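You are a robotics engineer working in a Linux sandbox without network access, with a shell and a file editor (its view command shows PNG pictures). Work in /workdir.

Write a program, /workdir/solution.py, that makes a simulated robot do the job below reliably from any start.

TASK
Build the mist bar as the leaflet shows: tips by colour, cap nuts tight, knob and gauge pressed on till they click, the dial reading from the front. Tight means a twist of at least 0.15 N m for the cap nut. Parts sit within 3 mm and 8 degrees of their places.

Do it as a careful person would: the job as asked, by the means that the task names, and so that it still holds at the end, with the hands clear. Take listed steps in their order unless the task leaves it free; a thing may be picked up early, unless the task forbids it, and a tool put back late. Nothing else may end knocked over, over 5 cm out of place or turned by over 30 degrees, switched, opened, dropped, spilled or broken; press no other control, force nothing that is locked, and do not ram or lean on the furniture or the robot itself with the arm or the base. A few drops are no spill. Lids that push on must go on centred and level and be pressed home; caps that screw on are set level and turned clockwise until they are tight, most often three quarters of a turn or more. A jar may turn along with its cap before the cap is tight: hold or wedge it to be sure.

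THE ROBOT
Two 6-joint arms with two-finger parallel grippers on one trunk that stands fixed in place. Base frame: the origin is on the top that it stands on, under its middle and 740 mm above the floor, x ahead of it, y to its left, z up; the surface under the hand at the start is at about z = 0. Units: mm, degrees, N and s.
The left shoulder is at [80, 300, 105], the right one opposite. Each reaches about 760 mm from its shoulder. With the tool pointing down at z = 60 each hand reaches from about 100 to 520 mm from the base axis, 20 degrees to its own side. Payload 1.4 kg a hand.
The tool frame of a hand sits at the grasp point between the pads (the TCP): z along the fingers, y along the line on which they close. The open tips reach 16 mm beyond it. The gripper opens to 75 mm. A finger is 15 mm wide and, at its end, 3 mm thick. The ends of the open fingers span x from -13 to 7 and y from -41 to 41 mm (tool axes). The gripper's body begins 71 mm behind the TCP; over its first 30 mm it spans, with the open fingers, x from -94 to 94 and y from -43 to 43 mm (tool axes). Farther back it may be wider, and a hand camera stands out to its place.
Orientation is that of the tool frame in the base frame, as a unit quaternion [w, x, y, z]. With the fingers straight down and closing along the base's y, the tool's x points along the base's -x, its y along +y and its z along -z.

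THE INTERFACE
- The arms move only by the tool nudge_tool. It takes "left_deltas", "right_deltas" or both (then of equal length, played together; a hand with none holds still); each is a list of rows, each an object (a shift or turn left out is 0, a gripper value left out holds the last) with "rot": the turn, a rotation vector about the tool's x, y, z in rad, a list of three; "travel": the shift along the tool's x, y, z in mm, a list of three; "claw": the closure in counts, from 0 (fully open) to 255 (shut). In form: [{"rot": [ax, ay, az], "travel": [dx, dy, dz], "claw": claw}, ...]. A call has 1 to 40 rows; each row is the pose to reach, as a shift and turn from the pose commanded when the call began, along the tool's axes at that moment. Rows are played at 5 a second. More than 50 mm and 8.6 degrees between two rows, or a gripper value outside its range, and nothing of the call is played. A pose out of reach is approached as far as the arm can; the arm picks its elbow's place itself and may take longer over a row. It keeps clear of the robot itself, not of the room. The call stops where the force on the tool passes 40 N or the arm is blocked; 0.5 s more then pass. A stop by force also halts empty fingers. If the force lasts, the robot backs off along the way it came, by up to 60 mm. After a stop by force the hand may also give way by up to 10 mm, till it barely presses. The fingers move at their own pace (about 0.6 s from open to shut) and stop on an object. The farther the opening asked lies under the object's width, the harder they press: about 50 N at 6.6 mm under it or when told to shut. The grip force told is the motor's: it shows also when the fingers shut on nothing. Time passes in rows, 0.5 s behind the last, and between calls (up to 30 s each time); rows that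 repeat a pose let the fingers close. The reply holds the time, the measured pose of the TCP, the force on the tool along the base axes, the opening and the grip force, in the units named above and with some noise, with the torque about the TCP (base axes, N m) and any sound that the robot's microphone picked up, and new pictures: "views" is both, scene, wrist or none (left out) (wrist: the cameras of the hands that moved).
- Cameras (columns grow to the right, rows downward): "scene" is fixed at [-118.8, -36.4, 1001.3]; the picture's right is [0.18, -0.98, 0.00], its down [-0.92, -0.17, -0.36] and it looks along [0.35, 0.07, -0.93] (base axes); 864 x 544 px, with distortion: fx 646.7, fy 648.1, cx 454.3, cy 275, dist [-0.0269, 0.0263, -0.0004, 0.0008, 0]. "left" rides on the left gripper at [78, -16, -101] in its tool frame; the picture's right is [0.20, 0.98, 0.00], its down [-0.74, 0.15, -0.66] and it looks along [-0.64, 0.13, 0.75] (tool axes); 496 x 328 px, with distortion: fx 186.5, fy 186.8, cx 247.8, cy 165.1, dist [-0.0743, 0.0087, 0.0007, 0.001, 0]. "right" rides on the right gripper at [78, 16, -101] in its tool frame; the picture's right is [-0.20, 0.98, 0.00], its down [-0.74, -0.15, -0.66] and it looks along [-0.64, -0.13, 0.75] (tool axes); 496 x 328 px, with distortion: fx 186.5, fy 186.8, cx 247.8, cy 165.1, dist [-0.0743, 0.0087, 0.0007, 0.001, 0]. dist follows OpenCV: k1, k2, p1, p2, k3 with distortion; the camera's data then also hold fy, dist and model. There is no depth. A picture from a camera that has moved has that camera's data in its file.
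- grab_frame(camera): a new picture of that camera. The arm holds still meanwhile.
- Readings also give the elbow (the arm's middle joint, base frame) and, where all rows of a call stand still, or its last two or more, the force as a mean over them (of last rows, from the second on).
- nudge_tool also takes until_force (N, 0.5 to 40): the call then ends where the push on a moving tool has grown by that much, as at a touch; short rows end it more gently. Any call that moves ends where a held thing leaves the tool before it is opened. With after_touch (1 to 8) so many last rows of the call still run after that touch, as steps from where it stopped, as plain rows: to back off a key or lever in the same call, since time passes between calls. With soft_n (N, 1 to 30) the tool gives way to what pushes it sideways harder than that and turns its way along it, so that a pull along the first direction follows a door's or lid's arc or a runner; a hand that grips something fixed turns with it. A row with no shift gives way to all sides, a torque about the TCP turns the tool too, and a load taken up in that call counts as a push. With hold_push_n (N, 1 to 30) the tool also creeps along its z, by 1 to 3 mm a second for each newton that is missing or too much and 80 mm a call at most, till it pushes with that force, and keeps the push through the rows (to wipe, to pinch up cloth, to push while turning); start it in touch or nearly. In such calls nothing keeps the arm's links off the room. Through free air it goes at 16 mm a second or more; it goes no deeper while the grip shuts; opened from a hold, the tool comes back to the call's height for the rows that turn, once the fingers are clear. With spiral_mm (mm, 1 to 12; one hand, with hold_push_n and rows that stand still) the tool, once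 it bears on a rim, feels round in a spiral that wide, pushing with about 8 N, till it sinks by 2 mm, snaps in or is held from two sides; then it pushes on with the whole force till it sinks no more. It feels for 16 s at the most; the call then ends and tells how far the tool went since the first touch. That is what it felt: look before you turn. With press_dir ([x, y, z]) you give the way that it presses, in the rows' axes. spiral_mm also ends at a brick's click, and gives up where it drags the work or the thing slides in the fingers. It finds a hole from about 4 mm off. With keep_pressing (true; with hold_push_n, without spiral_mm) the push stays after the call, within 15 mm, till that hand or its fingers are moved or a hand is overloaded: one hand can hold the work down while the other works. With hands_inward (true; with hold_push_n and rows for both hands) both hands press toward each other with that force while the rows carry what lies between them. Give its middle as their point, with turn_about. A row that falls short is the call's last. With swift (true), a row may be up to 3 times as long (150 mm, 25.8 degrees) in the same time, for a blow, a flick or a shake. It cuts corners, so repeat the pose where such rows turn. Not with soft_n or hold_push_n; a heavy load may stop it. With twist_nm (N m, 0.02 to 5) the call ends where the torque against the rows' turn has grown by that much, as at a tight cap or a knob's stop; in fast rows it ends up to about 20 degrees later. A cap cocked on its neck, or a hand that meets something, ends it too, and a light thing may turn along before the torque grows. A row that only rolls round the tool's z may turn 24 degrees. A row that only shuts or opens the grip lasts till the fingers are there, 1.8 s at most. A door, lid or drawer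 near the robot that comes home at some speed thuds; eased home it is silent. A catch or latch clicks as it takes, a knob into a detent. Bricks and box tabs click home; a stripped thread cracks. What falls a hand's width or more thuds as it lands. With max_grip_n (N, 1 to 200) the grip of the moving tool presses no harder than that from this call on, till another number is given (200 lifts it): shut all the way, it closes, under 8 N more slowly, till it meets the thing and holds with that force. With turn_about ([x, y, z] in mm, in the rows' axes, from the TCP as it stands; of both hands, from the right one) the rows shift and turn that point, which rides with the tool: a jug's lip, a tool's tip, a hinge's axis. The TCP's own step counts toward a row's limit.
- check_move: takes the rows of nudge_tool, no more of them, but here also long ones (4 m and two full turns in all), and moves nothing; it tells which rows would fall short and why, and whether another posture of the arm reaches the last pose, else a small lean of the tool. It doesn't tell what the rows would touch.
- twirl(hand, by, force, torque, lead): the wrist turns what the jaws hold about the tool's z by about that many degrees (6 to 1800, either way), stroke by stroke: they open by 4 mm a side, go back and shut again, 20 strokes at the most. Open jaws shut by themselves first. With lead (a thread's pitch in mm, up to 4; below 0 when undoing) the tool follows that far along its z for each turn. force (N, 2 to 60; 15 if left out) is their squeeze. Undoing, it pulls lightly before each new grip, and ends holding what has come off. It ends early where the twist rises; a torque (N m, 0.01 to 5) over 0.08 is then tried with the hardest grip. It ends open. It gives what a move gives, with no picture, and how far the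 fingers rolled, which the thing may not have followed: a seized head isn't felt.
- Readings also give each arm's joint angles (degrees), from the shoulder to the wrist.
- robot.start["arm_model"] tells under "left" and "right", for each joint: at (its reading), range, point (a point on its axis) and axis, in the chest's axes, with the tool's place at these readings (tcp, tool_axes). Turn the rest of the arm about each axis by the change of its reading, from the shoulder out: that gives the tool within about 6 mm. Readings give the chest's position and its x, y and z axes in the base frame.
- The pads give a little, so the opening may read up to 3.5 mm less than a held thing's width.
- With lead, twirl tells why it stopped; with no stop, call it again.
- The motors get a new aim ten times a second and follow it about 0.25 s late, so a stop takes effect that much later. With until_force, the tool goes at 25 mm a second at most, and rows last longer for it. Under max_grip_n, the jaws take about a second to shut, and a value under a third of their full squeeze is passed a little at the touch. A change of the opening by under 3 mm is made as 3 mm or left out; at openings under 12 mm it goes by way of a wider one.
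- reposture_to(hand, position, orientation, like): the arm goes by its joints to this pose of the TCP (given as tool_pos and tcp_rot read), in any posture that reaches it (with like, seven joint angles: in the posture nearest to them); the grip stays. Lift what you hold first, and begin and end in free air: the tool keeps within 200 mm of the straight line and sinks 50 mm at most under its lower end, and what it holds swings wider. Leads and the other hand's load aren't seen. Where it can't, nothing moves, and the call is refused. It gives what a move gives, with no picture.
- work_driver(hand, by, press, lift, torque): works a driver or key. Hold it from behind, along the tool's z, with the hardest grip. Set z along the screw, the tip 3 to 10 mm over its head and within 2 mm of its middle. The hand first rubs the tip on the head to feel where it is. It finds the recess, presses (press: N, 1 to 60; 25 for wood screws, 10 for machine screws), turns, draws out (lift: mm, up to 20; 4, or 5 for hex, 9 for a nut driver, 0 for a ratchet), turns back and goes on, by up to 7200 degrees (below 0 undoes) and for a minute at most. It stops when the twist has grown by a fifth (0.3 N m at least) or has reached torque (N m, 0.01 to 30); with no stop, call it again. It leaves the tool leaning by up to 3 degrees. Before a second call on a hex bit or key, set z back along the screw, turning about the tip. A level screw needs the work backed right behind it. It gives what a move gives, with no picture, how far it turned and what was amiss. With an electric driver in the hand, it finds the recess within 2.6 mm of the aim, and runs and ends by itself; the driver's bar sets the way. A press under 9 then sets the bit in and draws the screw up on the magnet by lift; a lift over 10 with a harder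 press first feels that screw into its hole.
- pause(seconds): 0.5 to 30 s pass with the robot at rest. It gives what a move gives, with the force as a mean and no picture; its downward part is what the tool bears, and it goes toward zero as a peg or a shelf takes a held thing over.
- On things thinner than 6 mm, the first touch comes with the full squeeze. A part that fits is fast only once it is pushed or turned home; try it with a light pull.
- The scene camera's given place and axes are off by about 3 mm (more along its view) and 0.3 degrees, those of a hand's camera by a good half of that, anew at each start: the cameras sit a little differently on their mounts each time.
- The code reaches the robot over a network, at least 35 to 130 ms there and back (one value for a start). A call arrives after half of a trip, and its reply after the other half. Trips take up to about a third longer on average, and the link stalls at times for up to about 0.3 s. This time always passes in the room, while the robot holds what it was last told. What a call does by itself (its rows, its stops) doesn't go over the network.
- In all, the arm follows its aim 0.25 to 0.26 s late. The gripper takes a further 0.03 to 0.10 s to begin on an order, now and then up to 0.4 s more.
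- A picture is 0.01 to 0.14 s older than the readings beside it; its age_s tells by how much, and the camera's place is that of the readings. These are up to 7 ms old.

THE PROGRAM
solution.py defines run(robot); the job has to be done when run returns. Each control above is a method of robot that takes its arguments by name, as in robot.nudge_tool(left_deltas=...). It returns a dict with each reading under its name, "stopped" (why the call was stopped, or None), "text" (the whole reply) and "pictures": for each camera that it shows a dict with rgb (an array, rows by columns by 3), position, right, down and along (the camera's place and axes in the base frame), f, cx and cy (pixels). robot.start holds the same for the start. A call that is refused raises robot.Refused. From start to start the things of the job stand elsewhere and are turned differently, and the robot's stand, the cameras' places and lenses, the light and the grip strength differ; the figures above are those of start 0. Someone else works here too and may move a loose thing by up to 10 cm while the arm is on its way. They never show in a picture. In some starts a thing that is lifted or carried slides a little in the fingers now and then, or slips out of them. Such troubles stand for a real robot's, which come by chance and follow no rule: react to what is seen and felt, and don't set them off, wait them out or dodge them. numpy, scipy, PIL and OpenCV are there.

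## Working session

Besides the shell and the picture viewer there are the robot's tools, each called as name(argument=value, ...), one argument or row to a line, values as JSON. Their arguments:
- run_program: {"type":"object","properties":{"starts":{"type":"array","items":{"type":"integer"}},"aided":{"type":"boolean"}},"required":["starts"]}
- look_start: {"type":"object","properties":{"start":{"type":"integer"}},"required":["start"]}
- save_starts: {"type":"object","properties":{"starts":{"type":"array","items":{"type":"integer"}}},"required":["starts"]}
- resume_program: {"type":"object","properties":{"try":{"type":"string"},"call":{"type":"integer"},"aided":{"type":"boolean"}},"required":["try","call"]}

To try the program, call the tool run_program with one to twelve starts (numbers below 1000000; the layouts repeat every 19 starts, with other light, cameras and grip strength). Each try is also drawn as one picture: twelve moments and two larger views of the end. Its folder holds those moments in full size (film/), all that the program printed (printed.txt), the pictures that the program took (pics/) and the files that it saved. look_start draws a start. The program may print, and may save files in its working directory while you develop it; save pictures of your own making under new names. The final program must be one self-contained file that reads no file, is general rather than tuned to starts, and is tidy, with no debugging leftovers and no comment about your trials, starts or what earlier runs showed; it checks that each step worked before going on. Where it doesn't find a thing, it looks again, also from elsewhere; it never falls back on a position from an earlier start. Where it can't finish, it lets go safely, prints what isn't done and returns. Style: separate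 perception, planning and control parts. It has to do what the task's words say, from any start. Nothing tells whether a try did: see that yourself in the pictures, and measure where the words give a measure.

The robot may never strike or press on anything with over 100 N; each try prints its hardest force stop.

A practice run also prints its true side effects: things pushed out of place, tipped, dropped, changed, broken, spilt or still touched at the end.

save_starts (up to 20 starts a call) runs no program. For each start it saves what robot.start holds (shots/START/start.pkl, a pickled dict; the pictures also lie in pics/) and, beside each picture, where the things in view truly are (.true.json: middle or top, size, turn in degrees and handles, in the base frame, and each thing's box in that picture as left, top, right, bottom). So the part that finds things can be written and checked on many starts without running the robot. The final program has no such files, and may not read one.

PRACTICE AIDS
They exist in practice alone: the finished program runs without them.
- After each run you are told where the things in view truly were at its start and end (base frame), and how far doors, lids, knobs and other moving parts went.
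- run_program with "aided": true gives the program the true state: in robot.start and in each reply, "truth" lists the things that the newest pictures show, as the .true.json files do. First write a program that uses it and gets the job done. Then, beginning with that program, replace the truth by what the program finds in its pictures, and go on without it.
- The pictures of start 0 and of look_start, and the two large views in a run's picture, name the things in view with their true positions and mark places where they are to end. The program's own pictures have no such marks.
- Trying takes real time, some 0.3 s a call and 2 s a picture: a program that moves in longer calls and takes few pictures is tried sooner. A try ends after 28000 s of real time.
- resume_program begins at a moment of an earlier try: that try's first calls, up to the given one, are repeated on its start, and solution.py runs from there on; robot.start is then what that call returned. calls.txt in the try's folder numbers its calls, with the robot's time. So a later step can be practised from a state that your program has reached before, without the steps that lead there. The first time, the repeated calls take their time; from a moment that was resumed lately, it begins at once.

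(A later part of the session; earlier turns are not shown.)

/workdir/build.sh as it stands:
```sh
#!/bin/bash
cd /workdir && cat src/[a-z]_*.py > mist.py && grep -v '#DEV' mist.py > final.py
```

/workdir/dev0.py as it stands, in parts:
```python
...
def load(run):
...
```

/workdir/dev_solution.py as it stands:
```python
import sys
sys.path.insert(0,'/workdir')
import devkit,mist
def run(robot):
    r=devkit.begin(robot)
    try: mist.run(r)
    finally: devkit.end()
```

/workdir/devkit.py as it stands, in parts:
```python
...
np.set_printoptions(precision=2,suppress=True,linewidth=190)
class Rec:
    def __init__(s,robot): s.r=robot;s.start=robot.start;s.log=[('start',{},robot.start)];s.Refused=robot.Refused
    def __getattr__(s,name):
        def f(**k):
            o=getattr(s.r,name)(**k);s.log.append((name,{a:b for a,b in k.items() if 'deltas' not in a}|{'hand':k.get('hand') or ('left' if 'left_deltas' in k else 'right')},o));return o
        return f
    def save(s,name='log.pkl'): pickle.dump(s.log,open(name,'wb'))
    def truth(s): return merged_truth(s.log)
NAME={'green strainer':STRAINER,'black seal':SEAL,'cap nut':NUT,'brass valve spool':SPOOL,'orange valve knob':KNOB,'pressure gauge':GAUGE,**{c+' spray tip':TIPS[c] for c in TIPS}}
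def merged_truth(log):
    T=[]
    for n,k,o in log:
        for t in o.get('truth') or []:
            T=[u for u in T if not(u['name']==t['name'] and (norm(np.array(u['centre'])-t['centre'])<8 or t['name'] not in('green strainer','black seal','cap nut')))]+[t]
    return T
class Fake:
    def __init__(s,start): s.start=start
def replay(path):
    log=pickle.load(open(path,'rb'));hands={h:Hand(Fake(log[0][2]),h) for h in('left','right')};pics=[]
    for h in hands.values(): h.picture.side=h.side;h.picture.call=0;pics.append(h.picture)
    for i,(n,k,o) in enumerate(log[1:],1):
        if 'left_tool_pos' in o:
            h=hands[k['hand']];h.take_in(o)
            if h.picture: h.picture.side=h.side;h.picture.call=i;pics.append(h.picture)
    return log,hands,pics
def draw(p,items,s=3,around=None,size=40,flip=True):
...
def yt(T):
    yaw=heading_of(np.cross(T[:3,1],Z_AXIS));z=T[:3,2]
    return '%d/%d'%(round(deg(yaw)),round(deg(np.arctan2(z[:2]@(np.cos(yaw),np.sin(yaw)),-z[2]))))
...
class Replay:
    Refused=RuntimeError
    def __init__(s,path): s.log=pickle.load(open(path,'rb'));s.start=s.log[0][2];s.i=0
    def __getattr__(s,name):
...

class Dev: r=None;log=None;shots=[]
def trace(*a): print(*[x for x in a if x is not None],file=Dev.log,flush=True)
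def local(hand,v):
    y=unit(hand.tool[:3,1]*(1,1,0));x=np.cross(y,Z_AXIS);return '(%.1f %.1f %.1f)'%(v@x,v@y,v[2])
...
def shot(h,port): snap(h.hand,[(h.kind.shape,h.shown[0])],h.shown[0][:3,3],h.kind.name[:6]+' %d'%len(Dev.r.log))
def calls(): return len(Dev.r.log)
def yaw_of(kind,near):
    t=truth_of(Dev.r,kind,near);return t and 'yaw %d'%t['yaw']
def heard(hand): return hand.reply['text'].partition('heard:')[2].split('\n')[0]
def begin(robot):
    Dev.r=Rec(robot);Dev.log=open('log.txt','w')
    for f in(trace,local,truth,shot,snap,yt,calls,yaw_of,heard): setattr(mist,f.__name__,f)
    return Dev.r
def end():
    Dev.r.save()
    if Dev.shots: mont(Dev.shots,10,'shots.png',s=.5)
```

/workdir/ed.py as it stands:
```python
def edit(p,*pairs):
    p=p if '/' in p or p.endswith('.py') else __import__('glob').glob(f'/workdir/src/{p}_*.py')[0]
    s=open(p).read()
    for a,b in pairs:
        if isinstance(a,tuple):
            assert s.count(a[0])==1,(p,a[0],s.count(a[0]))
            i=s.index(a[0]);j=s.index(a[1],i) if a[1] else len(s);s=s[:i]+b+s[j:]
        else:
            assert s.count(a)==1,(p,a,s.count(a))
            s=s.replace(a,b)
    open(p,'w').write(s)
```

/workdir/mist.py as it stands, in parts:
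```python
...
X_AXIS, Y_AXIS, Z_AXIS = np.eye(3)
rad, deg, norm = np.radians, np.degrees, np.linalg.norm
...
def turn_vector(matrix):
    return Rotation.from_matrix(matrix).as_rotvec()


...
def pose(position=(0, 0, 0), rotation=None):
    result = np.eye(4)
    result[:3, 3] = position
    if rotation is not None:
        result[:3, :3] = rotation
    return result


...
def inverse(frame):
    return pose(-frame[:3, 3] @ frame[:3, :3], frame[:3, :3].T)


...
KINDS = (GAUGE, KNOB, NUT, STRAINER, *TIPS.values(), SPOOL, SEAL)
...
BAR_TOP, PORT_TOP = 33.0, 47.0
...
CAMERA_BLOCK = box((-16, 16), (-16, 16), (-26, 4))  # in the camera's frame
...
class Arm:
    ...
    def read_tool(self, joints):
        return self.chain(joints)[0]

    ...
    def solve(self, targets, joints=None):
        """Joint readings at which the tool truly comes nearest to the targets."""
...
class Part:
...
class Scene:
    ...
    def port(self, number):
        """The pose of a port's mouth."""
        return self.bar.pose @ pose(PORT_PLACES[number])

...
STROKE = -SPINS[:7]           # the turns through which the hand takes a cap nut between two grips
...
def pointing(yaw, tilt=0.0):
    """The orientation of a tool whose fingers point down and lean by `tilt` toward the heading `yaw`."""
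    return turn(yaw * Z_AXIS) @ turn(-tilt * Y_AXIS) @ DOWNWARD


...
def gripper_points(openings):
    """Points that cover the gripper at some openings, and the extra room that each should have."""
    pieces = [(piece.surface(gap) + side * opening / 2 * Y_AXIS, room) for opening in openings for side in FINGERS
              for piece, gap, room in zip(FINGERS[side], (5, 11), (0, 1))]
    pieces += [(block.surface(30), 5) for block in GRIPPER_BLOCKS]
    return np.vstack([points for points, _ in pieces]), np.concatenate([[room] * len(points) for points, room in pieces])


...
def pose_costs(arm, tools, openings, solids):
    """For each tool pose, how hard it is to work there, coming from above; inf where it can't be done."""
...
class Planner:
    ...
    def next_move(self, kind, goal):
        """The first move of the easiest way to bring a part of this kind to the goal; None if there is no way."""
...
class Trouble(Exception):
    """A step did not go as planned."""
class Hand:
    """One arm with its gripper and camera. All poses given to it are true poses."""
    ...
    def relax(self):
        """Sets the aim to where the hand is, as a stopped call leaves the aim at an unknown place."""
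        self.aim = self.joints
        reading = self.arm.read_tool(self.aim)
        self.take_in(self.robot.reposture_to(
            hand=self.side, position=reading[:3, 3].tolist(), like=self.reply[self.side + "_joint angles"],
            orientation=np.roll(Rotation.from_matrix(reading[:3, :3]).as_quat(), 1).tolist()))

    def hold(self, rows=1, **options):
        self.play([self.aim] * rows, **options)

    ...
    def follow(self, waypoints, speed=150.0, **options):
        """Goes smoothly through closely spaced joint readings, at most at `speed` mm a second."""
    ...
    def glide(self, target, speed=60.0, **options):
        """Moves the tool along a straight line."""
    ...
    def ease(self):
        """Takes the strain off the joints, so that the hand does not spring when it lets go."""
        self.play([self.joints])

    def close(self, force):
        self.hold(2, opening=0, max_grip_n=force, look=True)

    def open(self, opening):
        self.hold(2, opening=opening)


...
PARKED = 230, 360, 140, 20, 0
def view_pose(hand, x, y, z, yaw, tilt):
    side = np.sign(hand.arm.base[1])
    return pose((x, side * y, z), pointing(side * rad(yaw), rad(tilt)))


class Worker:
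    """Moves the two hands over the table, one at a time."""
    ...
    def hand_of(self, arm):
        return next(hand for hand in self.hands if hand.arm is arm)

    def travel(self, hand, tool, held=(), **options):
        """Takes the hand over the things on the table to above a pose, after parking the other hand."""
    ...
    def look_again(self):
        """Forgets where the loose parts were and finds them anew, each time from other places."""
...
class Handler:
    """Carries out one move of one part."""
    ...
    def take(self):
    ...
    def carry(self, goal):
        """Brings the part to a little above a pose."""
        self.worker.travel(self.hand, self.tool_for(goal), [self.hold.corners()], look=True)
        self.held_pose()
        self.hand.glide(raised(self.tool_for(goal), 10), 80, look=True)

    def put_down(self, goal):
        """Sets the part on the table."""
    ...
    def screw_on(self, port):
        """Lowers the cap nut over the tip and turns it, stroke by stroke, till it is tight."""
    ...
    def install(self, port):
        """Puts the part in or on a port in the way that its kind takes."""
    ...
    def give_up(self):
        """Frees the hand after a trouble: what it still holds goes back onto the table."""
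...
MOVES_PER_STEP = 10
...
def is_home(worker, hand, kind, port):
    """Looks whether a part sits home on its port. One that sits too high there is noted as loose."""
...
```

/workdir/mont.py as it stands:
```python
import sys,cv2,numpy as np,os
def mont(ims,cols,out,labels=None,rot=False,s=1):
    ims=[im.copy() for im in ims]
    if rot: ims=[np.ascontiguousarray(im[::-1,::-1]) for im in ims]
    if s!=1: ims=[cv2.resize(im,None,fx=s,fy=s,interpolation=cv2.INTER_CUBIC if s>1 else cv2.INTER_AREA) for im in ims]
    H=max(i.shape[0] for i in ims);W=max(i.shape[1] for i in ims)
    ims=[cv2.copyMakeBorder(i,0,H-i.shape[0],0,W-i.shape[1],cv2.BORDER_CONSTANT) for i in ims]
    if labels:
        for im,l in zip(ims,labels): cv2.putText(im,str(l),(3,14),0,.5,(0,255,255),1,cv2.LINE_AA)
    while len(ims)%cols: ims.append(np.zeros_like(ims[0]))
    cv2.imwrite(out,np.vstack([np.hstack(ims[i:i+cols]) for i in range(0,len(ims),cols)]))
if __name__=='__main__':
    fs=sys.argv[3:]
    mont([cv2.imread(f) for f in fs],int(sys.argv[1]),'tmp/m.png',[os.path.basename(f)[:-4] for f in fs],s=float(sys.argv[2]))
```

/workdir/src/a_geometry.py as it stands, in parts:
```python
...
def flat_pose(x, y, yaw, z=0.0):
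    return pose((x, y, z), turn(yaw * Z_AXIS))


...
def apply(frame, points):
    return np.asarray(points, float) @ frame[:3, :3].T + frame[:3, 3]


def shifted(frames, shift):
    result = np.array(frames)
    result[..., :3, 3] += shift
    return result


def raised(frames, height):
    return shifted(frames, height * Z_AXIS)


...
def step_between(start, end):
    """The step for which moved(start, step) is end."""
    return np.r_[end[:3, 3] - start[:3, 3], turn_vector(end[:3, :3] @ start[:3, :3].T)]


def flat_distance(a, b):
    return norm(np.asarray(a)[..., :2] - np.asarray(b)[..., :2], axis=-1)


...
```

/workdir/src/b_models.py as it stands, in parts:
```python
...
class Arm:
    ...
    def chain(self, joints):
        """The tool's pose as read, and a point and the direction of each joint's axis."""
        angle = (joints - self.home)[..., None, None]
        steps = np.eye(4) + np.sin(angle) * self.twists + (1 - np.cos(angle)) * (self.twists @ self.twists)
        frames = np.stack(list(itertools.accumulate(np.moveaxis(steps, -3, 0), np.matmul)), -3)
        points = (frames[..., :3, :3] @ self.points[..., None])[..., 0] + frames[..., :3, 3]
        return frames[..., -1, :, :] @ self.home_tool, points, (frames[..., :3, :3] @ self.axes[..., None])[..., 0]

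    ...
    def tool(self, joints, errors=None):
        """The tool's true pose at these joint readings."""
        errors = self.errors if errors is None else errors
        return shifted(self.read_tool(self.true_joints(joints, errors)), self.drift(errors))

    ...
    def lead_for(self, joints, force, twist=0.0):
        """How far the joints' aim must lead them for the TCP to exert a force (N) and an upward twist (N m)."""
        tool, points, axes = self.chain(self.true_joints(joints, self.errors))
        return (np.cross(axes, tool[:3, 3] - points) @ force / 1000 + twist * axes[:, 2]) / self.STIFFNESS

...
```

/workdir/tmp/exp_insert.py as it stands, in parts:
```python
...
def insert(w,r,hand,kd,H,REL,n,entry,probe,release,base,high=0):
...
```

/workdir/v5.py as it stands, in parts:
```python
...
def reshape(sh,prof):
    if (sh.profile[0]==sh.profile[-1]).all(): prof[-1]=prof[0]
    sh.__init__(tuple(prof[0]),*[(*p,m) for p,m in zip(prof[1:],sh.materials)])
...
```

```bash
cd /workdir && ls runs/021_start0/pics | head -5; ls runs/021_start0/pics | wc -l; cat > x1.py <<'E'
from devkit import *
log=pickle.load(open('runs/021_start0/log.pkl','rb'))
import re
for i,(n,k,o) in enumerate(log[:560]):
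    t=[l for l in o['text'].split('\n') if 'reach' in l or 'short' in l or 'heard' in l or 'blocked' in l]
    if t: print(i,t)
for i in list(range(264,298)):
    n,k,o=log[i];print(i,k['views'][0],o['right_tool_pos'],np.delete(o['right_joint angles'],2),o['right_force'],o['right_width'])
print([k for k in log[270][2]['pictures']['right']], [k for k in log[270][2]])
E
OMP_NUM_THREADS=1 python x1.py
```

```text
000_left.json
000_left.png
000_right.json
000_right.png
000_scene.json
2690
149 ["right hand out of reach, approached as far as the arm can: row 4 (row 4: the arm would meet the robot's body; short by 6.0 mm and 0.0 degrees)"]
150 ["right hand out of reach, approached as far as the arm can: row 4 (row 4: the arm would meet the robot's body; short by 7.0 mm and 0.0 degrees)"]
155 ["right hand out of reach, approached as far as the arm can: row 6 (row 6: the arm would meet the robot's body; short by 7.0 mm and 0.0 degrees)"]
161 ['right hand out of reach, approached as far as the arm can: row 1 (row 1: joint 4 at its end (1 is at the shoulder); short by 39.0 mm and 1.0 degrees)']
163 ['right hand out of reach, approached as far as the arm can: row 4 (row 4: the arm would meet the other arm; short by 7.0 mm and 1.0 degrees)']
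264 n [245.1, -280.7, 31.6] [  4.1 -28.8 147.5  41.6  78.6 -39. ] [-3.5, -2.6, -0.9] 25.2
265 n [241.2, -283.8, 27.0] [  4.3 -26.2 146.7  42.8  79.6 -39.3] [-3.1, -2.3, 5.2] 25.2
266 w [244.7, -278.8, 36.2] [  4.7 -29.3 146.7  42.8  78.7 -38.7] [1.2, 0.0, 0.5] 25.2
267 w [243.6, -280.0, 36.8] [  4.5 -29.  146.3  43.6  78.6 -39.2] [-3.5, 1.9, -3.1] 25.2
268 w [245.8, -279.6, 36.4] [  4.6 -28.  145.8  43.3  78.7 -39.3] [-0.6, 0.9, -0.6] 25.2
269 w [242.7, -279.5, 36.5] [  4.8 -27.7 145.4  44.5  78.7 -39.5] [1.0, 0.3, 0.5] 25.2
270 w [244.0, -279.7, 36.6] [  4.7 -27.2 145.2  44.4  78.6 -39.8] [-1.4, -0.1, -1.3] 25.2
271 w [244.8, -279.8, 36.4] [  4.7 -26.8 145.   44.4  78.6 -40.1] [-0.6, -0.4, -0.5] 25.2
272 w [244.5, -279.3, 36.9] [  4.7 -26.4 144.6  44.9  78.4 -40.2] [0.2, -0.1, -0.4] 9.9
273 w [243.2, -278.9, 69.3] [  4.8 -28.  137.8  53.5  78.4 -40.1] [0.6, 0.0, 0.0] 9.9
274 n [242.5, -277.4, 122.6] [  5.4 -27.9 125.6  65.8  78.5 -39.7] [1.2, -1.4, -3.0] 9.9
275 w [363.1, 107.5, 110.5] [53.5 52.5 31.4 76.1 89.  -6. ] [1.5, 0.7, -0.2] 9.9
276 w [363.8, 108.8, 98.0] [53.5 49.4 40.3 69.6 88.7 -6. ] [8.3, 10.7, 3.2] 9.9
277 w [363.8, 107.4, 98.3] [53.3 50.8 37.4 72.  88.6 -6. ] [-2.3, -2.3, -1.0] 9.9
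278 w [362.7, 110.1, 94.7] [53.5 50.8 38.3 70.9 88.3 -6.1] [-4.2, -6.4, -2.7] 9.9
279 w [361.9, 109.7, 97.1] [53.5 50.7 37.9 71.4 88.  -6.2] [-7.4, -8.1, -2.7] 9.9
280 w [363.5, 111.4, 99.5] [53.4 50.2 38.4 70.4 87.9 -6.2] [-7.5, -9.7, -5.0] 9.9
281 w [361.1, 110.3, 95.1] [53.5 50.2 39.5 70.3 87.8 -6.3] [4.8, 6.7, 4.6] 9.9
282 w [360.7, 110.6, 95.4] [53.5 50.3 39.2 70.5 87.6 -6.3] [5.1, 6.8, 2.0] 9.9
283 w [361.5, 113.0, 99.1] [53.6 50.1 38.9 70.1 87.7 -6.3] [-4.8, -6.9, -4.5] 9.9
284 w [359.0, 111.1, 99.7] [53.7 49.9 38.9 70.8 87.7 -6.3] [1.5, 2.0, 0.5] 9.9
285 w [358.9, 110.6, 94.2] [53.8 50.8 38.4 71.3 88.  -6.4] [5.2, 6.0, 7.0] 9.9
286 w [359.0, 109.7, 94.8] [53.9 50.8 38.2 71.6 88.3 -6.4] [5.8, 7.0, 3.8] 9.9
287 w [366.4, 112.7, 94.5] [54.1 50.7 38.8 69.6 90.4 -6.4] [7.9, 10.0, 3.7] 9.9
288 w [365.0, 113.7, 95.1] [54.1 50.7 38.7 69.6 89.9 -6.5] [0.0, 0.8, 0.3] 9.9
289 w [365.4, 113.6, 95.8] [54.2 50.7 38.5 69.7 90.2 -6.5] [-0.9, -0.7, -1.0] 9.9
290 w [367.8, 114.2, 99.4] [54.2 50.9 37.3 70.1 90.8 -6.6] [-5.9, -7.4, -3.0] 9.9
291 w [365.3, 113.7, 90.1] [54.3 51.5 38.2 69.9 90.6 -6.7] [-3.1, -5.4, -1.6] 9.9
292 w [364.8, 113.6, 91.7] [54.3 51.5 37.9 70.2 90.4 -7. ] [4.2, 5.5, 2.4] 9.9
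293 w [364.8, 113.2, 96.6] [54.3 50.6 38.4 69.9 90.4 -7.2] [0.5, 0.5, -0.6] 9.9
294 w [366.2, 112.8, 89.5] [54.4 51.1 39.2 69.2 91.  -7.2] [5.4, 7.5, 3.3] 9.9
295 n [365.7, 113.2, 89.4] [54.5 51.1 39.1 69.2 91.1 -7.2] [0.3, 1.5, 2.5] 9.9
296 n [364.7, 110.4, 84.8] [54.5 51.2 39.9 69.3 91.5 -7.2] [1.6, 0.8, 0.2] 19.8
297 w [362.4, 106.7, 97.9] [54.5 55.3 28.9 78.  91.5 -7.2] [-4.3, -5.5, -3.4] 19.8
['position', 'right', 'down', 'along', 'f', 'cx', 'cy', 'fy', 'dist', 'model', 'age_s', 'rgb'] ['stopped', 'text', 'time_s', 'left_tool_pos', 'left_tcp_rot', 'left_force', 'left_ft_torque', 'left_width', 'left_grip_force', 'left_joint angles', 'left_elbow', 'right_tool_pos', 'right_tcp_rot', 'right_force', 'right_ft_torque', 'right_width', 'right_grip_force', 'right_joint angles', 'right_elbow', "right joints allow a turn about the tool's z of", 'chest position', 'chest axes', 'truth', 'pictures']
```

```bash
cd /workdir && ls runs/021_start0/pics | sed -n '6,16p' | tr '\n' ' '; ls -la runs/021_start0/log.pkl; du -sh runs; cat > x1.py <<'E'
from devkit import *
log=pickle.load(open('runs/021_start0/log.pkl','rb'))
c=[(i,list(o['pictures'])) for i,(n,k,o) in enumerate(log) if o.get('pictures')]
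print(c[:8],len(c))
im=cv2.imread('runs/021_start0/pics/001_left.png')[...,::-1];print(np.abs(im.astype(int)-log[c[1][0]][2]['pictures']['left']['rgb']).max())
print(log[270][2]['truth'][:3])
print(log[0][2]['arm_model']['left'])
E
OMP_NUM_THREADS=1 python x1.py; cat mont.py; tail -30 runs/021_start0/printed.txt | cut -c1-150
```

```text
000_scene.png 001_left.json 001_left.png 002_left.json 002_left.png 003_left.json 003_left.png 005_left.json 005_left.png 008_left.json 008_left.png -rw-r--r-- 1 agent agent 666859466 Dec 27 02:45 runs/021_start0/log.pkl
3.2G	runs
[(0, ['scene', 'right', 'left']), (1, ['left']), (2, ['left']), (3, ['left']), (4, ['left']), (6, ['left']), (8, ['right']), (9, ['right'])] 1343
0
[{'name': 'green strainer', 'centre': [377.0, 100.0, 44.0], 'size': [17.0, 17.0, 36.0], 'yaw': 104.0, 'tilt': 0, 'foot_top_z': [26.0, 62.0]}, {'name': 'black seal', 'centre': [376.0, 40.0, 55.0], 'size': [17.0, 17.0, 4.0], 'yaw': -157.0, 'tilt': 0, 'foot_top_z': [53.0, 57.0]}, {'name': 'red spray tip', 'centre': [247.0, -274.0, 13.0], 'size': [17.0, 17.0, 18.0], 'yaw': -104.0, 'tilt': 0, 'foot_top_z': [4.0, 22.0]}]
{'at': [0.37, 25.57, 0.0, 78.04, 77.61, 89.49, 0.31], 'range': [[-148.0, 173.0], [-88.0, 118.0], [0.0, 0.0], [2.0, 175.0], [-88.0, 88.0], [2.0, 178.0], [-118.0, 118.0]], 'point': [[60.0, 300.0, -40.9], [80.0, 299.8, 0.0], [80.0, 299.8, 0.0], [194.0, 299.1, 238.2], [446.2, 297.5, 238.8], [484.1, 297.2, 164.0], [443.9, 297.2, 129.6]], 'axis': [[0.0, 0.0, -1.0], [0.0065, 1.0, 0.0], [0.0, 0.0, 0.0], [0.0065, 1.0, 0.0], [0.0065, 1.0, 0.0], [0.9998, -0.0065, -0.0212], [0.0213, 0.0087, 0.9997]], 'slides': [False, False, False, False, False, False, False], 'tcp': [397.1, 296.1, -0.5], 'tool_axes': [[-0.9998, 0.0011, 0.0213], [0.0009, 1.0, -0.0087], [-0.0213, -0.0087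, -0.9997]]}
import sys,cv2,numpy as np,os
def mont(ims,cols,out,labels=None,rot=False,s=1):
    ims=[im.copy() for im in ims]
    if rot: ims=[np.ascontiguousarray(im[::-1,::-1]) for im in ims]
    if s!=1: ims=[cv2.resize(im,None,fx=s,fy=s,interpolation=cv2.INTER_CUBIC if s>1 else cv2.INTER_AREA) for im in ims]
    H=max(i.shape[0] for i in ims);W=max(i.shape[1] for i in ims)
    ims=[cv2.copyMakeBorder(i,0,H-i.shape[0],0,W-i.shape[1],cv2.BORDER_CONSTANT) for i in ims]
    if labels:
        for im,l in zip(ims,labels): cv2.putText(im,str(l),(3,14),0,.5,(0,255,255),1,cv2.LINE_AA)
    while len(ims)%cols: ims.append(np.zeros_like(ims[0]))
    cv2.imwrite(out,np.vstack([np.hstack(ims[i:i+cols]) for i in range(0,len(ims),cols)]))
if __name__=='__main__':
    fs=sys.argv[3:]
    mont([cv2.imread(f) for f in fs],int(sys.argv[1]),'tmp/m.png',[os.path.basename(f)[:-4] for f in fs],s=float(sys.argv[2]))
  File "<frozen runpy>", line 88, in _run_code
  File "solution.py", line 6, in run
    try: mist.run(r)
         ~~~~~~~~^^^
  File "/workdir/mist.py", line 2059, in run
    if port in blocked or not do_step(worker, kind, port):
                              ~~~~~~~^^^^^^^^^^^^^^^^^^^^
  File "/workdir/mist.py", line 2030, in do_step
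    worker.look_again()
    ~~~~~~~~~~~~~~~~~^^
  File "/workdir/mist.py", line 1755, in look_again
    pictures += self.views(hand, [tool for tool in tools if scene.on_table(tool[:3, 3], 50)])
                ~~~~~~~~~~^^^^^^^^^^^^^^^^^^^^^^^^^^^^^^^^^^^^^^^^^^^^^^^^^^^^^^^^^^^^^^^^^^^
  File "/workdir/mist.py", line 1727, in views
    self.travel(hand, tool, opening=opening, look=True)
    ~~~~~~~~~~~^^^^^^^^^^^^^^^^^^^^^^^^^^^^^^^^^^^^^^^^
  File "/workdir/mist.py", line 1715, in travel
    hand.glide(above(hand.tool, held), 100)
    ~~~~~~~~~~^^^^^^^^^^^^^^^^^^^^^^^^^^^^^
  File "/workdir/mist.py", line 1636, in glide
    self.follow(path + self.aim_for(path[-1]) - path[-1], speed, **options)
    ~~~~~~~~~~~^^^^^^^^^^^^^^^^^^^^^^^^^^^^^^^^^^^^^^^^^^^^^^^^^^^^^^^^^^^^
  File "/workdir/mist.py", line 1618, in follow
    self.play(list(path) + [path[-1]] * options.get("look", False), **options)
    ~~~~~~~~~^^^^^^^^^^^^^^^^^^^^^^^^^^^^^^^^^^^^^^^^^^^^^^^^^^^^^^^^^^^^^^^^^
  File "/workdir/mist.py", line 1590, in play
    raise Trouble(f"the {self.side} hand was stopped: {why}")
mist.Trouble: the right hand was stopped: stopped in row 3 (right hand): the force on the tool passed its limit at 40 N (the readings are from after t
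```

```bash
cd /workdir && python - <<'E'
from ed import edit
edit('devkit.py',
(("class Rec:","NAME={"),'''class Rec:
    def __init__(s,robot): s.r=robot;s.start=robot.start;s.log=[];s.Refused=robot.Refused;s.f=open('rgb.bin','wb');s.note('start',{},robot.start)
    def note(s,name,k,o):
        o=dict(o)
        if o.get('pictures'):
            o['pictures']={c:dict(v) for c,v in o['pictures'].items()}
            for v in o['pictures'].values():
                a=np.ascontiguousarray(v['rgb']);v['rgb']=(s.f.tell(),a.shape);s.f.write(a.tobytes())
        s.log.append((name,k,o))
    def __getattr__(s,name):
        def f(**k):
            if len(s.log)>Dev.cap: raise SystemError('too many calls')
            o=getattr(s.r,name)(**k);s.note(name,{a:b for a,b in k.items() if 'deltas' not in a}|{'hand':k.get('hand') or ('left' if 'left_deltas' in k else 'right')},o);return o
        return f
    def save(s,name='log.pkl'): s.f.close();pickle.dump(s.log,open(name,'wb'))
    def truth(s): return merged_truth(s.log)
def load(path):
    log=pickle.load(open(path,'rb'));b=os.path.dirname(path)+'/rgb.bin'
    if os.path.exists(b):
        m=np.memmap(b,'u1','r')
        for n,k,o in log:
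            for v in (o.get('pictures') or {}).values():
                at,sh=v['rgb'];v['rgb']=np.asarray(m[at:at+int(np.prod(sh))]).reshape(sh)
    return log
'''),
("    log=pickle.load(open(path,'rb'));hands=","    log=load(path);hands="),
("s.log=pickle.load(open(path,'rb'));s.start","s.log=load(path);s.start"),
("class Dev: r=None;log=None;shots=[]","class Dev: r=None;log=None;shots=[];cap=1300;notes=[]"),
("def calls():","def keep(tag,**k): Dev.notes.append(pickle.loads(pickle.dumps(dict(tag=tag,call=len(Dev.r.log)-1,**k))))\ndef calls():"),
("calls,yaw_of,heard)","calls,yaw_of,heard,keep)"),
("    Dev.r.save()\n","    Dev.r.save();pickle.dump(Dev.notes,open('notes.pkl','wb'))\n"),
)
E
cat > solution.py <<'E'
import sys
sys.path.insert(0,'/workdir')
import devkit,mist,pickle
from mist import *
def run(robot):
    w=Worker(robot);L,R=w.hands
    w.travel(L,view_pose(L,*PARKED));w.busy=None
    w.travel(R,pose((230,-30,130),pointing(rad(50))))
    rng=np.random.default_rng(0);out=[]
    while len(out)<350:
        T=pose((rng.uniform(60,260),rng.uniform(-170,330),rng.uniform(20,110)),pointing(rad(rng.uniform(-60,180)),rad(rng.choice([0,0,10,20,-10,-35,35]))))
        if not np.isfinite(pose_costs(R.arm,T[None],(30,),w.scene.robot_solids)[0]): continue
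        q=R.arm.solve(T);path=np.linspace(R.aim,q,6)[1:]
        steps=inverse(R.arm.read_tool(R.aim))@R.arm.read_tool(path)
        try: o=robot.check_move(right_deltas=[{"travel":s[:3,3].tolist(),"rot":turn_vector(s[:3,:3]).tolist()} for s in steps])
        except robot.Refused as e: print(e);continue
        out.append((T,q,o['text']))
    pickle.dump((out,robot.start['arm_model']),open('chk.pkl','wb'))
E
```

```text
(no output)
```

run_program(
  starts=[0],
  aided=true,
)

```text
start 0: the program ran to its end; ended at 34 s after 352 calls; force stops 0; side effects: none; picture: runs/023_start0/film.png
truly, at the start (base frame, mm): green strainer middle [447.0, 53.0, 18.0], turned 67.0 degrees; black seal middle [138.0, 180.0, 14.0], turned -104.0 degrees; red spray tip middle [247.0, -274.0, 13.0], turned -104.0 degrees; green strainer middle [157.0, 232.0, 8.0], turned 3.0 degrees; black seal middle [124.0, 127.0, 14.0], turned -104.0 degrees; yellow spray tip middle [274.0, -187.0, 13.0], turned 83.0 degrees; green strainer middle [334.0, 148.0, 18.0], turned -13.0 degrees; black seal middle [110.0, 74.0, 14.0], turned -104.0 degrees; blue spray tip middle [260.0, -221.0, 13.0], turned -104.0 degrees; brass valve spool middle [188.0, -139.0, 19.0], turned 89.0 degrees; cap nut middle [277.0, 121.0, 13.0], turned -172.0 degrees; cap nut middle [277.0, 33.0, 13.0], turned -97.0 degrees; cap nut middle [252.0, -33.0, 13.0], turned 89.0 degrees; orange valve knob middle [387.0, 363.0, 9.0], turned 127.0 degrees; pressure gauge middle [309.0, -274.0, 23.0], turned -104.0 degrees; tip board middle [291.0, -229.0, 7.0], turned -104.0 degrees
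truly, at the end (base frame, mm): green strainer middle [447.0, 53.0, 18.0], turned 67.0 degrees; black seal middle [138.0, 180.0, 14.0], turned -104.0 degrees; green strainer middle [157.0, 232.0, 8.0], turned 3.0 degrees; black seal middle [124.0, 127.0, 14.0], turned -104.0 degrees; yellow spray tip middle [274.0, -187.0, 13.0], turned 83.0 degrees; green strainer middle [334.0, 148.0, 18.0], turned -13.0 degrees; black seal middle [110.0, 74.0, 14.0], turned -104.0 degrees; blue spray tip middle [260.0, -221.0, 13.0], turned -104.0 degrees; brass valve spool middle [188.0, -139.0, 19.0], turned 89.0 degrees; cap nut middle [277.0, 121.0, 13.0], turned -172.0 degrees; cap nut middle [277.0, 33.0, 13.0], turned -97.0 degrees; cap nut middle [252.0, -33.0, 13.0], turned 89.0 degrees; orange valve knob middle [387.0, 363.0, 9.0], turned 127.0 degrees; pressure gauge middle [309.0, -274.0, 23.0], turned -104.0 degrees; strainer board middle [149.0, 120.0, 9.0], turned -104.0 degrees; tip board middle [291.0, -229.0, 7.0], turned -104.0 degrees
```

```bash
cd /workdir && cat > x1.py <<'E'
from devkit import *
import re,collections
out,model=pickle.load(open('runs/023_start0/chk.pkl','rb'))
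log=load('runs/021_start0/log.pkl');R=Hand(Fake(log[0][2]),'right')
print(out[0][2][:300])
rows=[]
for T,q,t in out:
    P=R.arm.chain(q)[1];pts=np.vstack([P[[1,2,3,5]],T[:3,3]])
    seg=[np.linspace(a,b,12) for a,b in zip(pts,pts[1:])]
    dm=[flat_distance(s,(0,0)).min() for s in seg];do=[flat_distance(s,(60,300)).min() for s in seg]
    cam=apply(T,R.arm.nominal_mount[:3,3]);body=apply(T,(-94,0,-100))
    last=[l for l in re.split('[;\n]',t) if 'row 5' in l]
    why='body' if any('body' in l for l in last) else 'other' if any('other arm' in l for l in last) else 'x' if last else 'ok'
    rows.append((why,*np.round(dm),*np.round(do[1:]),round(flat_distance(cam,(0,0))),round(flat_distance(body,(0,0))),round(flat_distance(cam,(60,300))),round(flat_distance(body,(60,300))),round(T[2,3])))
print(collections.Counter(r[0] for r in rows))
for w in('body','other','x'):
    for r in [r for r in rows if r[0]==w][:22]: print(r[0],*[int(v) for v in r[1:]])
ok=np.array([r[1:] for r in rows if r[0]=='ok']);print(ok.min(0),np.percentile(ok,5,0))
E
OMP_NUM_THREADS=1 python x1.py
```

```text
every row is in reach
Counter({'ok': 341, 'body': 7, 'other': 2})
body 291 213 193 158 472 456 434 278 141 525 423 26
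body 287 179 163 163 461 445 445 282 111 556 400 59
body 110 54 165 172 143 133 133 178 191 213 126 57
body 292 215 212 174 458 458 454 139 246 439 473 68
body 286 179 176 175 481 473 461 192 179 498 455 44
body 286 121 120 120 422 421 421 201 120 452 426 33
body 217 113 111 115 298 298 356 167 115 460 335 51
other 118 115 251 311 139 116 116 227 369 132 131 26
other 102 63 182 178 130 128 128 180 202 231 106 48
[116.  31. 116. 100. 140. 123. 117.  78.  76. 124.  90.  20.] [143.  97. 135. 130. 183. 169. 172. 104. 131. 195. 144.  24.]
```

```bash
cd /workdir && cat > x1.py <<'E'
from devkit import *
import re,collections
out,model=pickle.load(open('runs/023_start0/chk.pkl','rb'))
log=load('runs/021_start0/log.pkl');R=Hand(Fake(log[0][2]),'right')
rows=[]
for T,q,t in out:
    P=R.arm.chain(q)[1]
    G=apply(T,np.vstack([gripper_points((30,))[0],apply(R.arm.nominal_mount,CAMERA_BLOCK.corners)]))
    last=[l for l in re.split('[;\n]',t) if 'row 5' in l]
    why='body' if any('body' in l for l in last) else 'other' if any('other arm' in l for l in last) else 'x' if last else 'ok'
    g=G[G[:,0].argmin()]
    rows.append((why,T[:3,3].round(),yt(T),'minx',g.round(),'wrist',P[3].round(),P[5].round(),'own',round(flat_distance(G,(60,-300)).min()),'mast',round(flat_distance(G,(0,0)).min())))
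for r in rows:
    if r[0]!='ok': print(*r)
for r in sorted([r for r in rows if r[0]=='ok'],key=lambda r:r[4][0])[:10]: print(*r)
print([l for T,q,t in out for l in t.split('\n') if 'body' in l][:2])
E
OMP_NUM_THREADS=1 python x1.py
```

```text
body [  85. -133.   26.] 149/35 minx [  30. -152.  137.] wrist [ 134. -166.  259.] [ 118. -153.  157.] own 101 mast 108
body [  89. -163.   59.] 123/10 minx [   3. -132.  219.] wrist [  78. -161.  302.] [  76. -145.  194.] own 61 mast 105
body [ 65. 159.  57.] 155/10 minx [-27. 153. 141.] wrist [ 51. 157. 305.] [ 45. 168. 196.] own 386 mast 117
other [183. 298.  26.] 71/35 minx [ 79. 166. 232.] wrist [154. 198. 252.] [169. 261. 164.] own 447 mast 184
body [  82. -153.   68.] 0/-10 minx [  -8. -147.  195.] wrist [ 157. -148.  295.] [ 147. -153.  187.] own 98 mast 115
body [  72. -161.   44.] 19/35 minx [ -96. -160.  251.] wrist [  14. -178.  277.] [  34. -172.  175.] own 73 mast 121
body [  62. -123.   33.] 176/0 minx [ -42. -170.  293.] wrist [  17. -120.  272.] [  17. -119.  162.] own 122 mast 64
other [100. 147.  48.] 145/0 minx [-13. 159. 308.] wrist [ 63. 170. 291.] [ 63. 172. 182.] own 372 mast 124
body [  67. -159.   51.] 71/-35 minx [  24. -167.  201.] wrist [115.   7. 221.] [101. -53. 131.] own 118 mast 60
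ok [  96. -144.   85.] 19/35 minx [ -73. -145.  291.] wrist [  40. -173.  318.] [  57. -156.  215.] own 80 mast 113
ok [102. 141.  74.] 7/35 minx [-62. 177. 280.] wrist [ 42. 128. 311.] [ 62. 136. 208.] own 378 mast 73
ok [ 77. 159.  84.] 29/20 minx [-60. 125. 153.] wrist [ 62. 136. 331.] [ 72. 157. 225.] own 365 mast 64
ok [  94. -102.   77.] 43/35 minx [ -60. -171.  283.] wrist [  51. -172.  304.] [  64. -127.  208.] own 66 mast 83
ok [  70. -160.   65.] 39/20 minx [ -59. -217.  133.] wrist [  57. -186.  307.] [  66. -161.  202.] own 47 mast 113
ok [ 99. 119.  74.] 171/-10 minx [-51.  87. 313.] wrist [ 26. 131. 306.] [ 32. 129. 197.] own 367 mast 78
ok [  61. -149.   72.] 13/0 minx [ -49. -136.  182.] wrist [ 102. -140.  310.] [ 102. -139.  200.] own 94 mast 105
ok [  73. -136.   43.] 46/20 minx [ -48. -207.  111.] wrist [  61. -166.  284.] [  70. -137.  179.] own 57 mast 92
ok [  64. -134.   51.] 18/0 minx [ -46. -131.  161.] wrist [ 104. -121.  289.] [ 105. -120.  180.] own 110 mast 93
ok [ 64. 120.  37.] 174/0 minx [-42.  76. 297.] wrist [ 18. 123. 279.] [ 18. 125. 170.] own 364 mast 71
["right hand would fall short: row 5 (row 5: the arm would meet the robot's body; short by 7.0 mm and 3.0 degrees; no clear posture reaches the last pose from here; it does with the tool turned by [-13.0, -5.0, 6.0] degrees about the base axes)", "right hand would fall short: row 5 (row 5: the arm would meet the robot's body; short by 4.0 mm and 1.0 degrees; no clear posture reaches the last pose from here; it does with the tool turned by [-16.0, 25.0, 5.0] degrees about the base axes)"]
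```

```bash
cd /workdir && python - <<'E'
from ed import edit
edit('f',
("""    return np.where(reached, (10 - spare).clip(0) ** 2 / 20 + 0.4 * joints[..., 5] ** 2, np.inf)
""","""    ends = arm.chain(joints)[1][..., [1, 2, 3, 5], :]
    links = np.linspace(ends[..., :-1, :], ends[..., 1:, :], 7)
    room = np.minimum(flat_distance(links, (0, 0)) - 100, flat_distance(links, arm.base * (1, -1, 1)) - 150).min((0, -1))
    costs = (10 - spare).clip(0) ** 2 / 20 + 0.4 * joints[..., 5] ** 2 + (40 - room).clip(0) ** 2 / 400
    return np.where(reached & (room > 0), costs, np.inf)
"""),
("""        self.scene, self.arms = scene, arms

    def grasps""","""        self.scene, self.arms = scene, arms
        self.failures = []  # moves that went wrong

    def distrust(self, kind, arm, tools):
        \"\"\"For each tool pose, an extra cost for being like one at which a move went wrong.\"\"\"
        costs = np.zeros(len(tools))
        for move in (move for move in self.failures if move.arm is arm and move.part.kind is kind):
            for failed in (move.grasp, move.release):
                alike = np.einsum("nij,ij->n", tools[:, :3, :3], failed[:3, :3]) > 1 + 2 * np.cos(rad(25))
                costs += (flat_distance(tools[:, :3, 3], failed[:3, 3]) < 20) * (1 + 2 * alike)
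        return costs

    def grasps"""),
("""                              for opening, extra in zip(openings, (0, 1.5))])
""","""                              for opening, extra in zip(openings, (0, 1.5))]) + self.distrust(kind, arm, tools)
"""),
("""                    costs = costs + cost + (lean / 10) ** 2 * part.upright
""","""                    costs += cost + (lean / 10) ** 2 * part.upright + self.distrust(kind, arm, frames @ grip)
"""))
edit('g',
('''class Hand:
''','''class Stopped(Trouble):
    """The robot ended a move early. `twist` is the clockwise torque (N m) that it felt then."""

    def __init__(self, message, twist):
        super().__init__(message)
        self.twist = twist


class Hand:
'''),
(("            if self.reply[\"stopped\"]:","    def relax"),'''            why, twist = self.reply["stopped"], self.twist
            if why or "out of reach" in self.reply["text"]:
                short = norm(step_between(self.tool, self.arm.tool(self.aim))[:3])
                self.relax()
                trace('  STOP', why, short, [line for line in self.reply["text"].split('\\n') if 'reach' in line], calls())  #DEV
                if why or short > 12:
                    raise Stopped(f"the {self.side} hand was stopped: {why or 'out of reach'}", twist)

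'''),
('''        """Sets the aim to where the hand is, as a stopped call leaves the aim at an unknown place."""
''','''        """Sets the aim to where the hand is, as a call that falls short leaves the aim at an unknown place."""
'''))
edit('i',
(("    def screw_on(self, port):","    def install"),'''    def screw_on(self, port):
        """Lowers the cap nut over the tip and turns it, stroke by stroke, till it is tight."""
        hand, fit = self.hand, self.kind.fit
        self.carry(raised(self.scene.port(port), 70 - PORT_TOP))
        for height in (28, 12, 3):
            hand.glide(shifted(hand.tool, self.miss(port)[1] + height * Z_AXIS), 40, look=True)
        foot, miss = self.miss(port)
        axis = pose(foot + miss + (fit.release - fit.entry) * Z_AXIS)
        start = inverse(axis) @ shifted(hand.tool, axis[:3, 3] - foot)
        stroke = hand.arm.solve(np.array([axis @ flat_pose(0, 0, angle) @ start for angle in STROKE]))
        pushing = stroke + [hand.arm.lead_for(joints, -2 * Z_AXIS) for joints in stroke]
        hand.follow(pushing[:1], 15)
        self.fastened = True
        for number in range(20):
            try:
                hand.follow(pushing, twist_nm=0.2, look=number < 2)
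                if number < 2: trace('  depth', local(hand, self.miss(port)[1]))  #DEV
            except Stopped as stop:
                trace('  TIGHT', number, stop, stop.twist, truth(self.kind, axis[:3, 3] + 12 * Z_AXIS, hand))  #DEV
                if stop.twist > 0.25:
                    return
            trace('  stroke', number, hand.tool[:3, 3], yt(hand.tool), hand.reply[hand.side + '_force'], hand.reply[hand.side + '_ft_torque'], truth(self.kind, axis[:3, 3] + 12 * Z_AXIS, hand), yaw_of(self.kind, axis[:3, 3]), heard(hand))  #DEV
            hand.ease()
            hand.open(self.kind.grip.width + 9)
            hand.follow(stroke[::-1])
            hand.hold(2, opening=0, max_grip_n=45)
        raise Trouble("the cap nut does not get tight")

'''),
("""        self.hand, self.kind, self.hold = worker.hand_of(move.arm), move.part.kind, None
""","""        self.hand, self.kind, self.hold = worker.hand_of(move.arm), move.part.kind, None
        self.fastened = False
"""),
("        if self.hold and hand.opening > self.kind.grip.width / 3:","        if self.hold and not self.fastened and hand.opening > self.kind.grip.width / 3:"),
("""        self.scene.loose.remove(part)
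""","""        self.scene.loose.remove(part)
        keep('hold', kind=KINDS.index(self.kind), side=hand.side, errors=hand.arm.errors, part=part.pose, grip=self.hold.grip, bar=self.scene.bar.pose, stacks=[[(KINDS.index(p.kind), p.pose) for p in s] for s in self.scene.stacks])  #DEV
"""),
("""        if frame is None:
            raise Trouble(f"the {self.kind.name} has slipped""","""        keep('seen', grip=self.hold.grip, frame=frame)  #DEV
        if frame is None:
            raise Trouble(f"the {self.kind.name} has slipped"""))
edit('j',
(("    return True  #DEV","def do_step"),'''    return part is not None


'''),
(("    for _ in range(MOVES_PER_STEP):","def run"),'''    for _ in range(MOVES_PER_STEP):
        move = worker.planner.next_move(kind, seat)
        if move is None:
            trace('no move', kind.name, [(p.middle, p.axis) for p in scene.loose if p.kind is kind])  #DEV
            worker.look_again()
            continue
        handler = Handler(worker, move)
        trace(kind.name, port, handler.hand.side, yt(move.grasp), yt(move.release), 'cost %.1f' % move.cost, move.part.middle, '->', move.goal[:3, 3], 'call', calls())  #DEV
        try:
            handler.take()
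            if flat_distance(move.goal[:3, 3], seat[:3, 3]) > 1:
                handler.put_down(move.goal)
                continue
            handler.install(port)
        except Trouble as trouble:
            print(trouble)
            trace('TROUBLE', trouble, calls())  #DEV
            worker.planner.failures.append(move)
            with contextlib.suppress(Trouble):
                handler.give_up()
        if is_home(worker, handler.hand, kind, port):
            scene.stacks[port].append(Part(kind, seat))
            return True
        worker.look_again()
    return False


'''),
("MOVES_PER_STEP = 10","MOVES_PER_STEP = 6"))
E
./build.sh && cp dev_solution.py solution.py && python -c "import mist"
```

```text
(no output)
```

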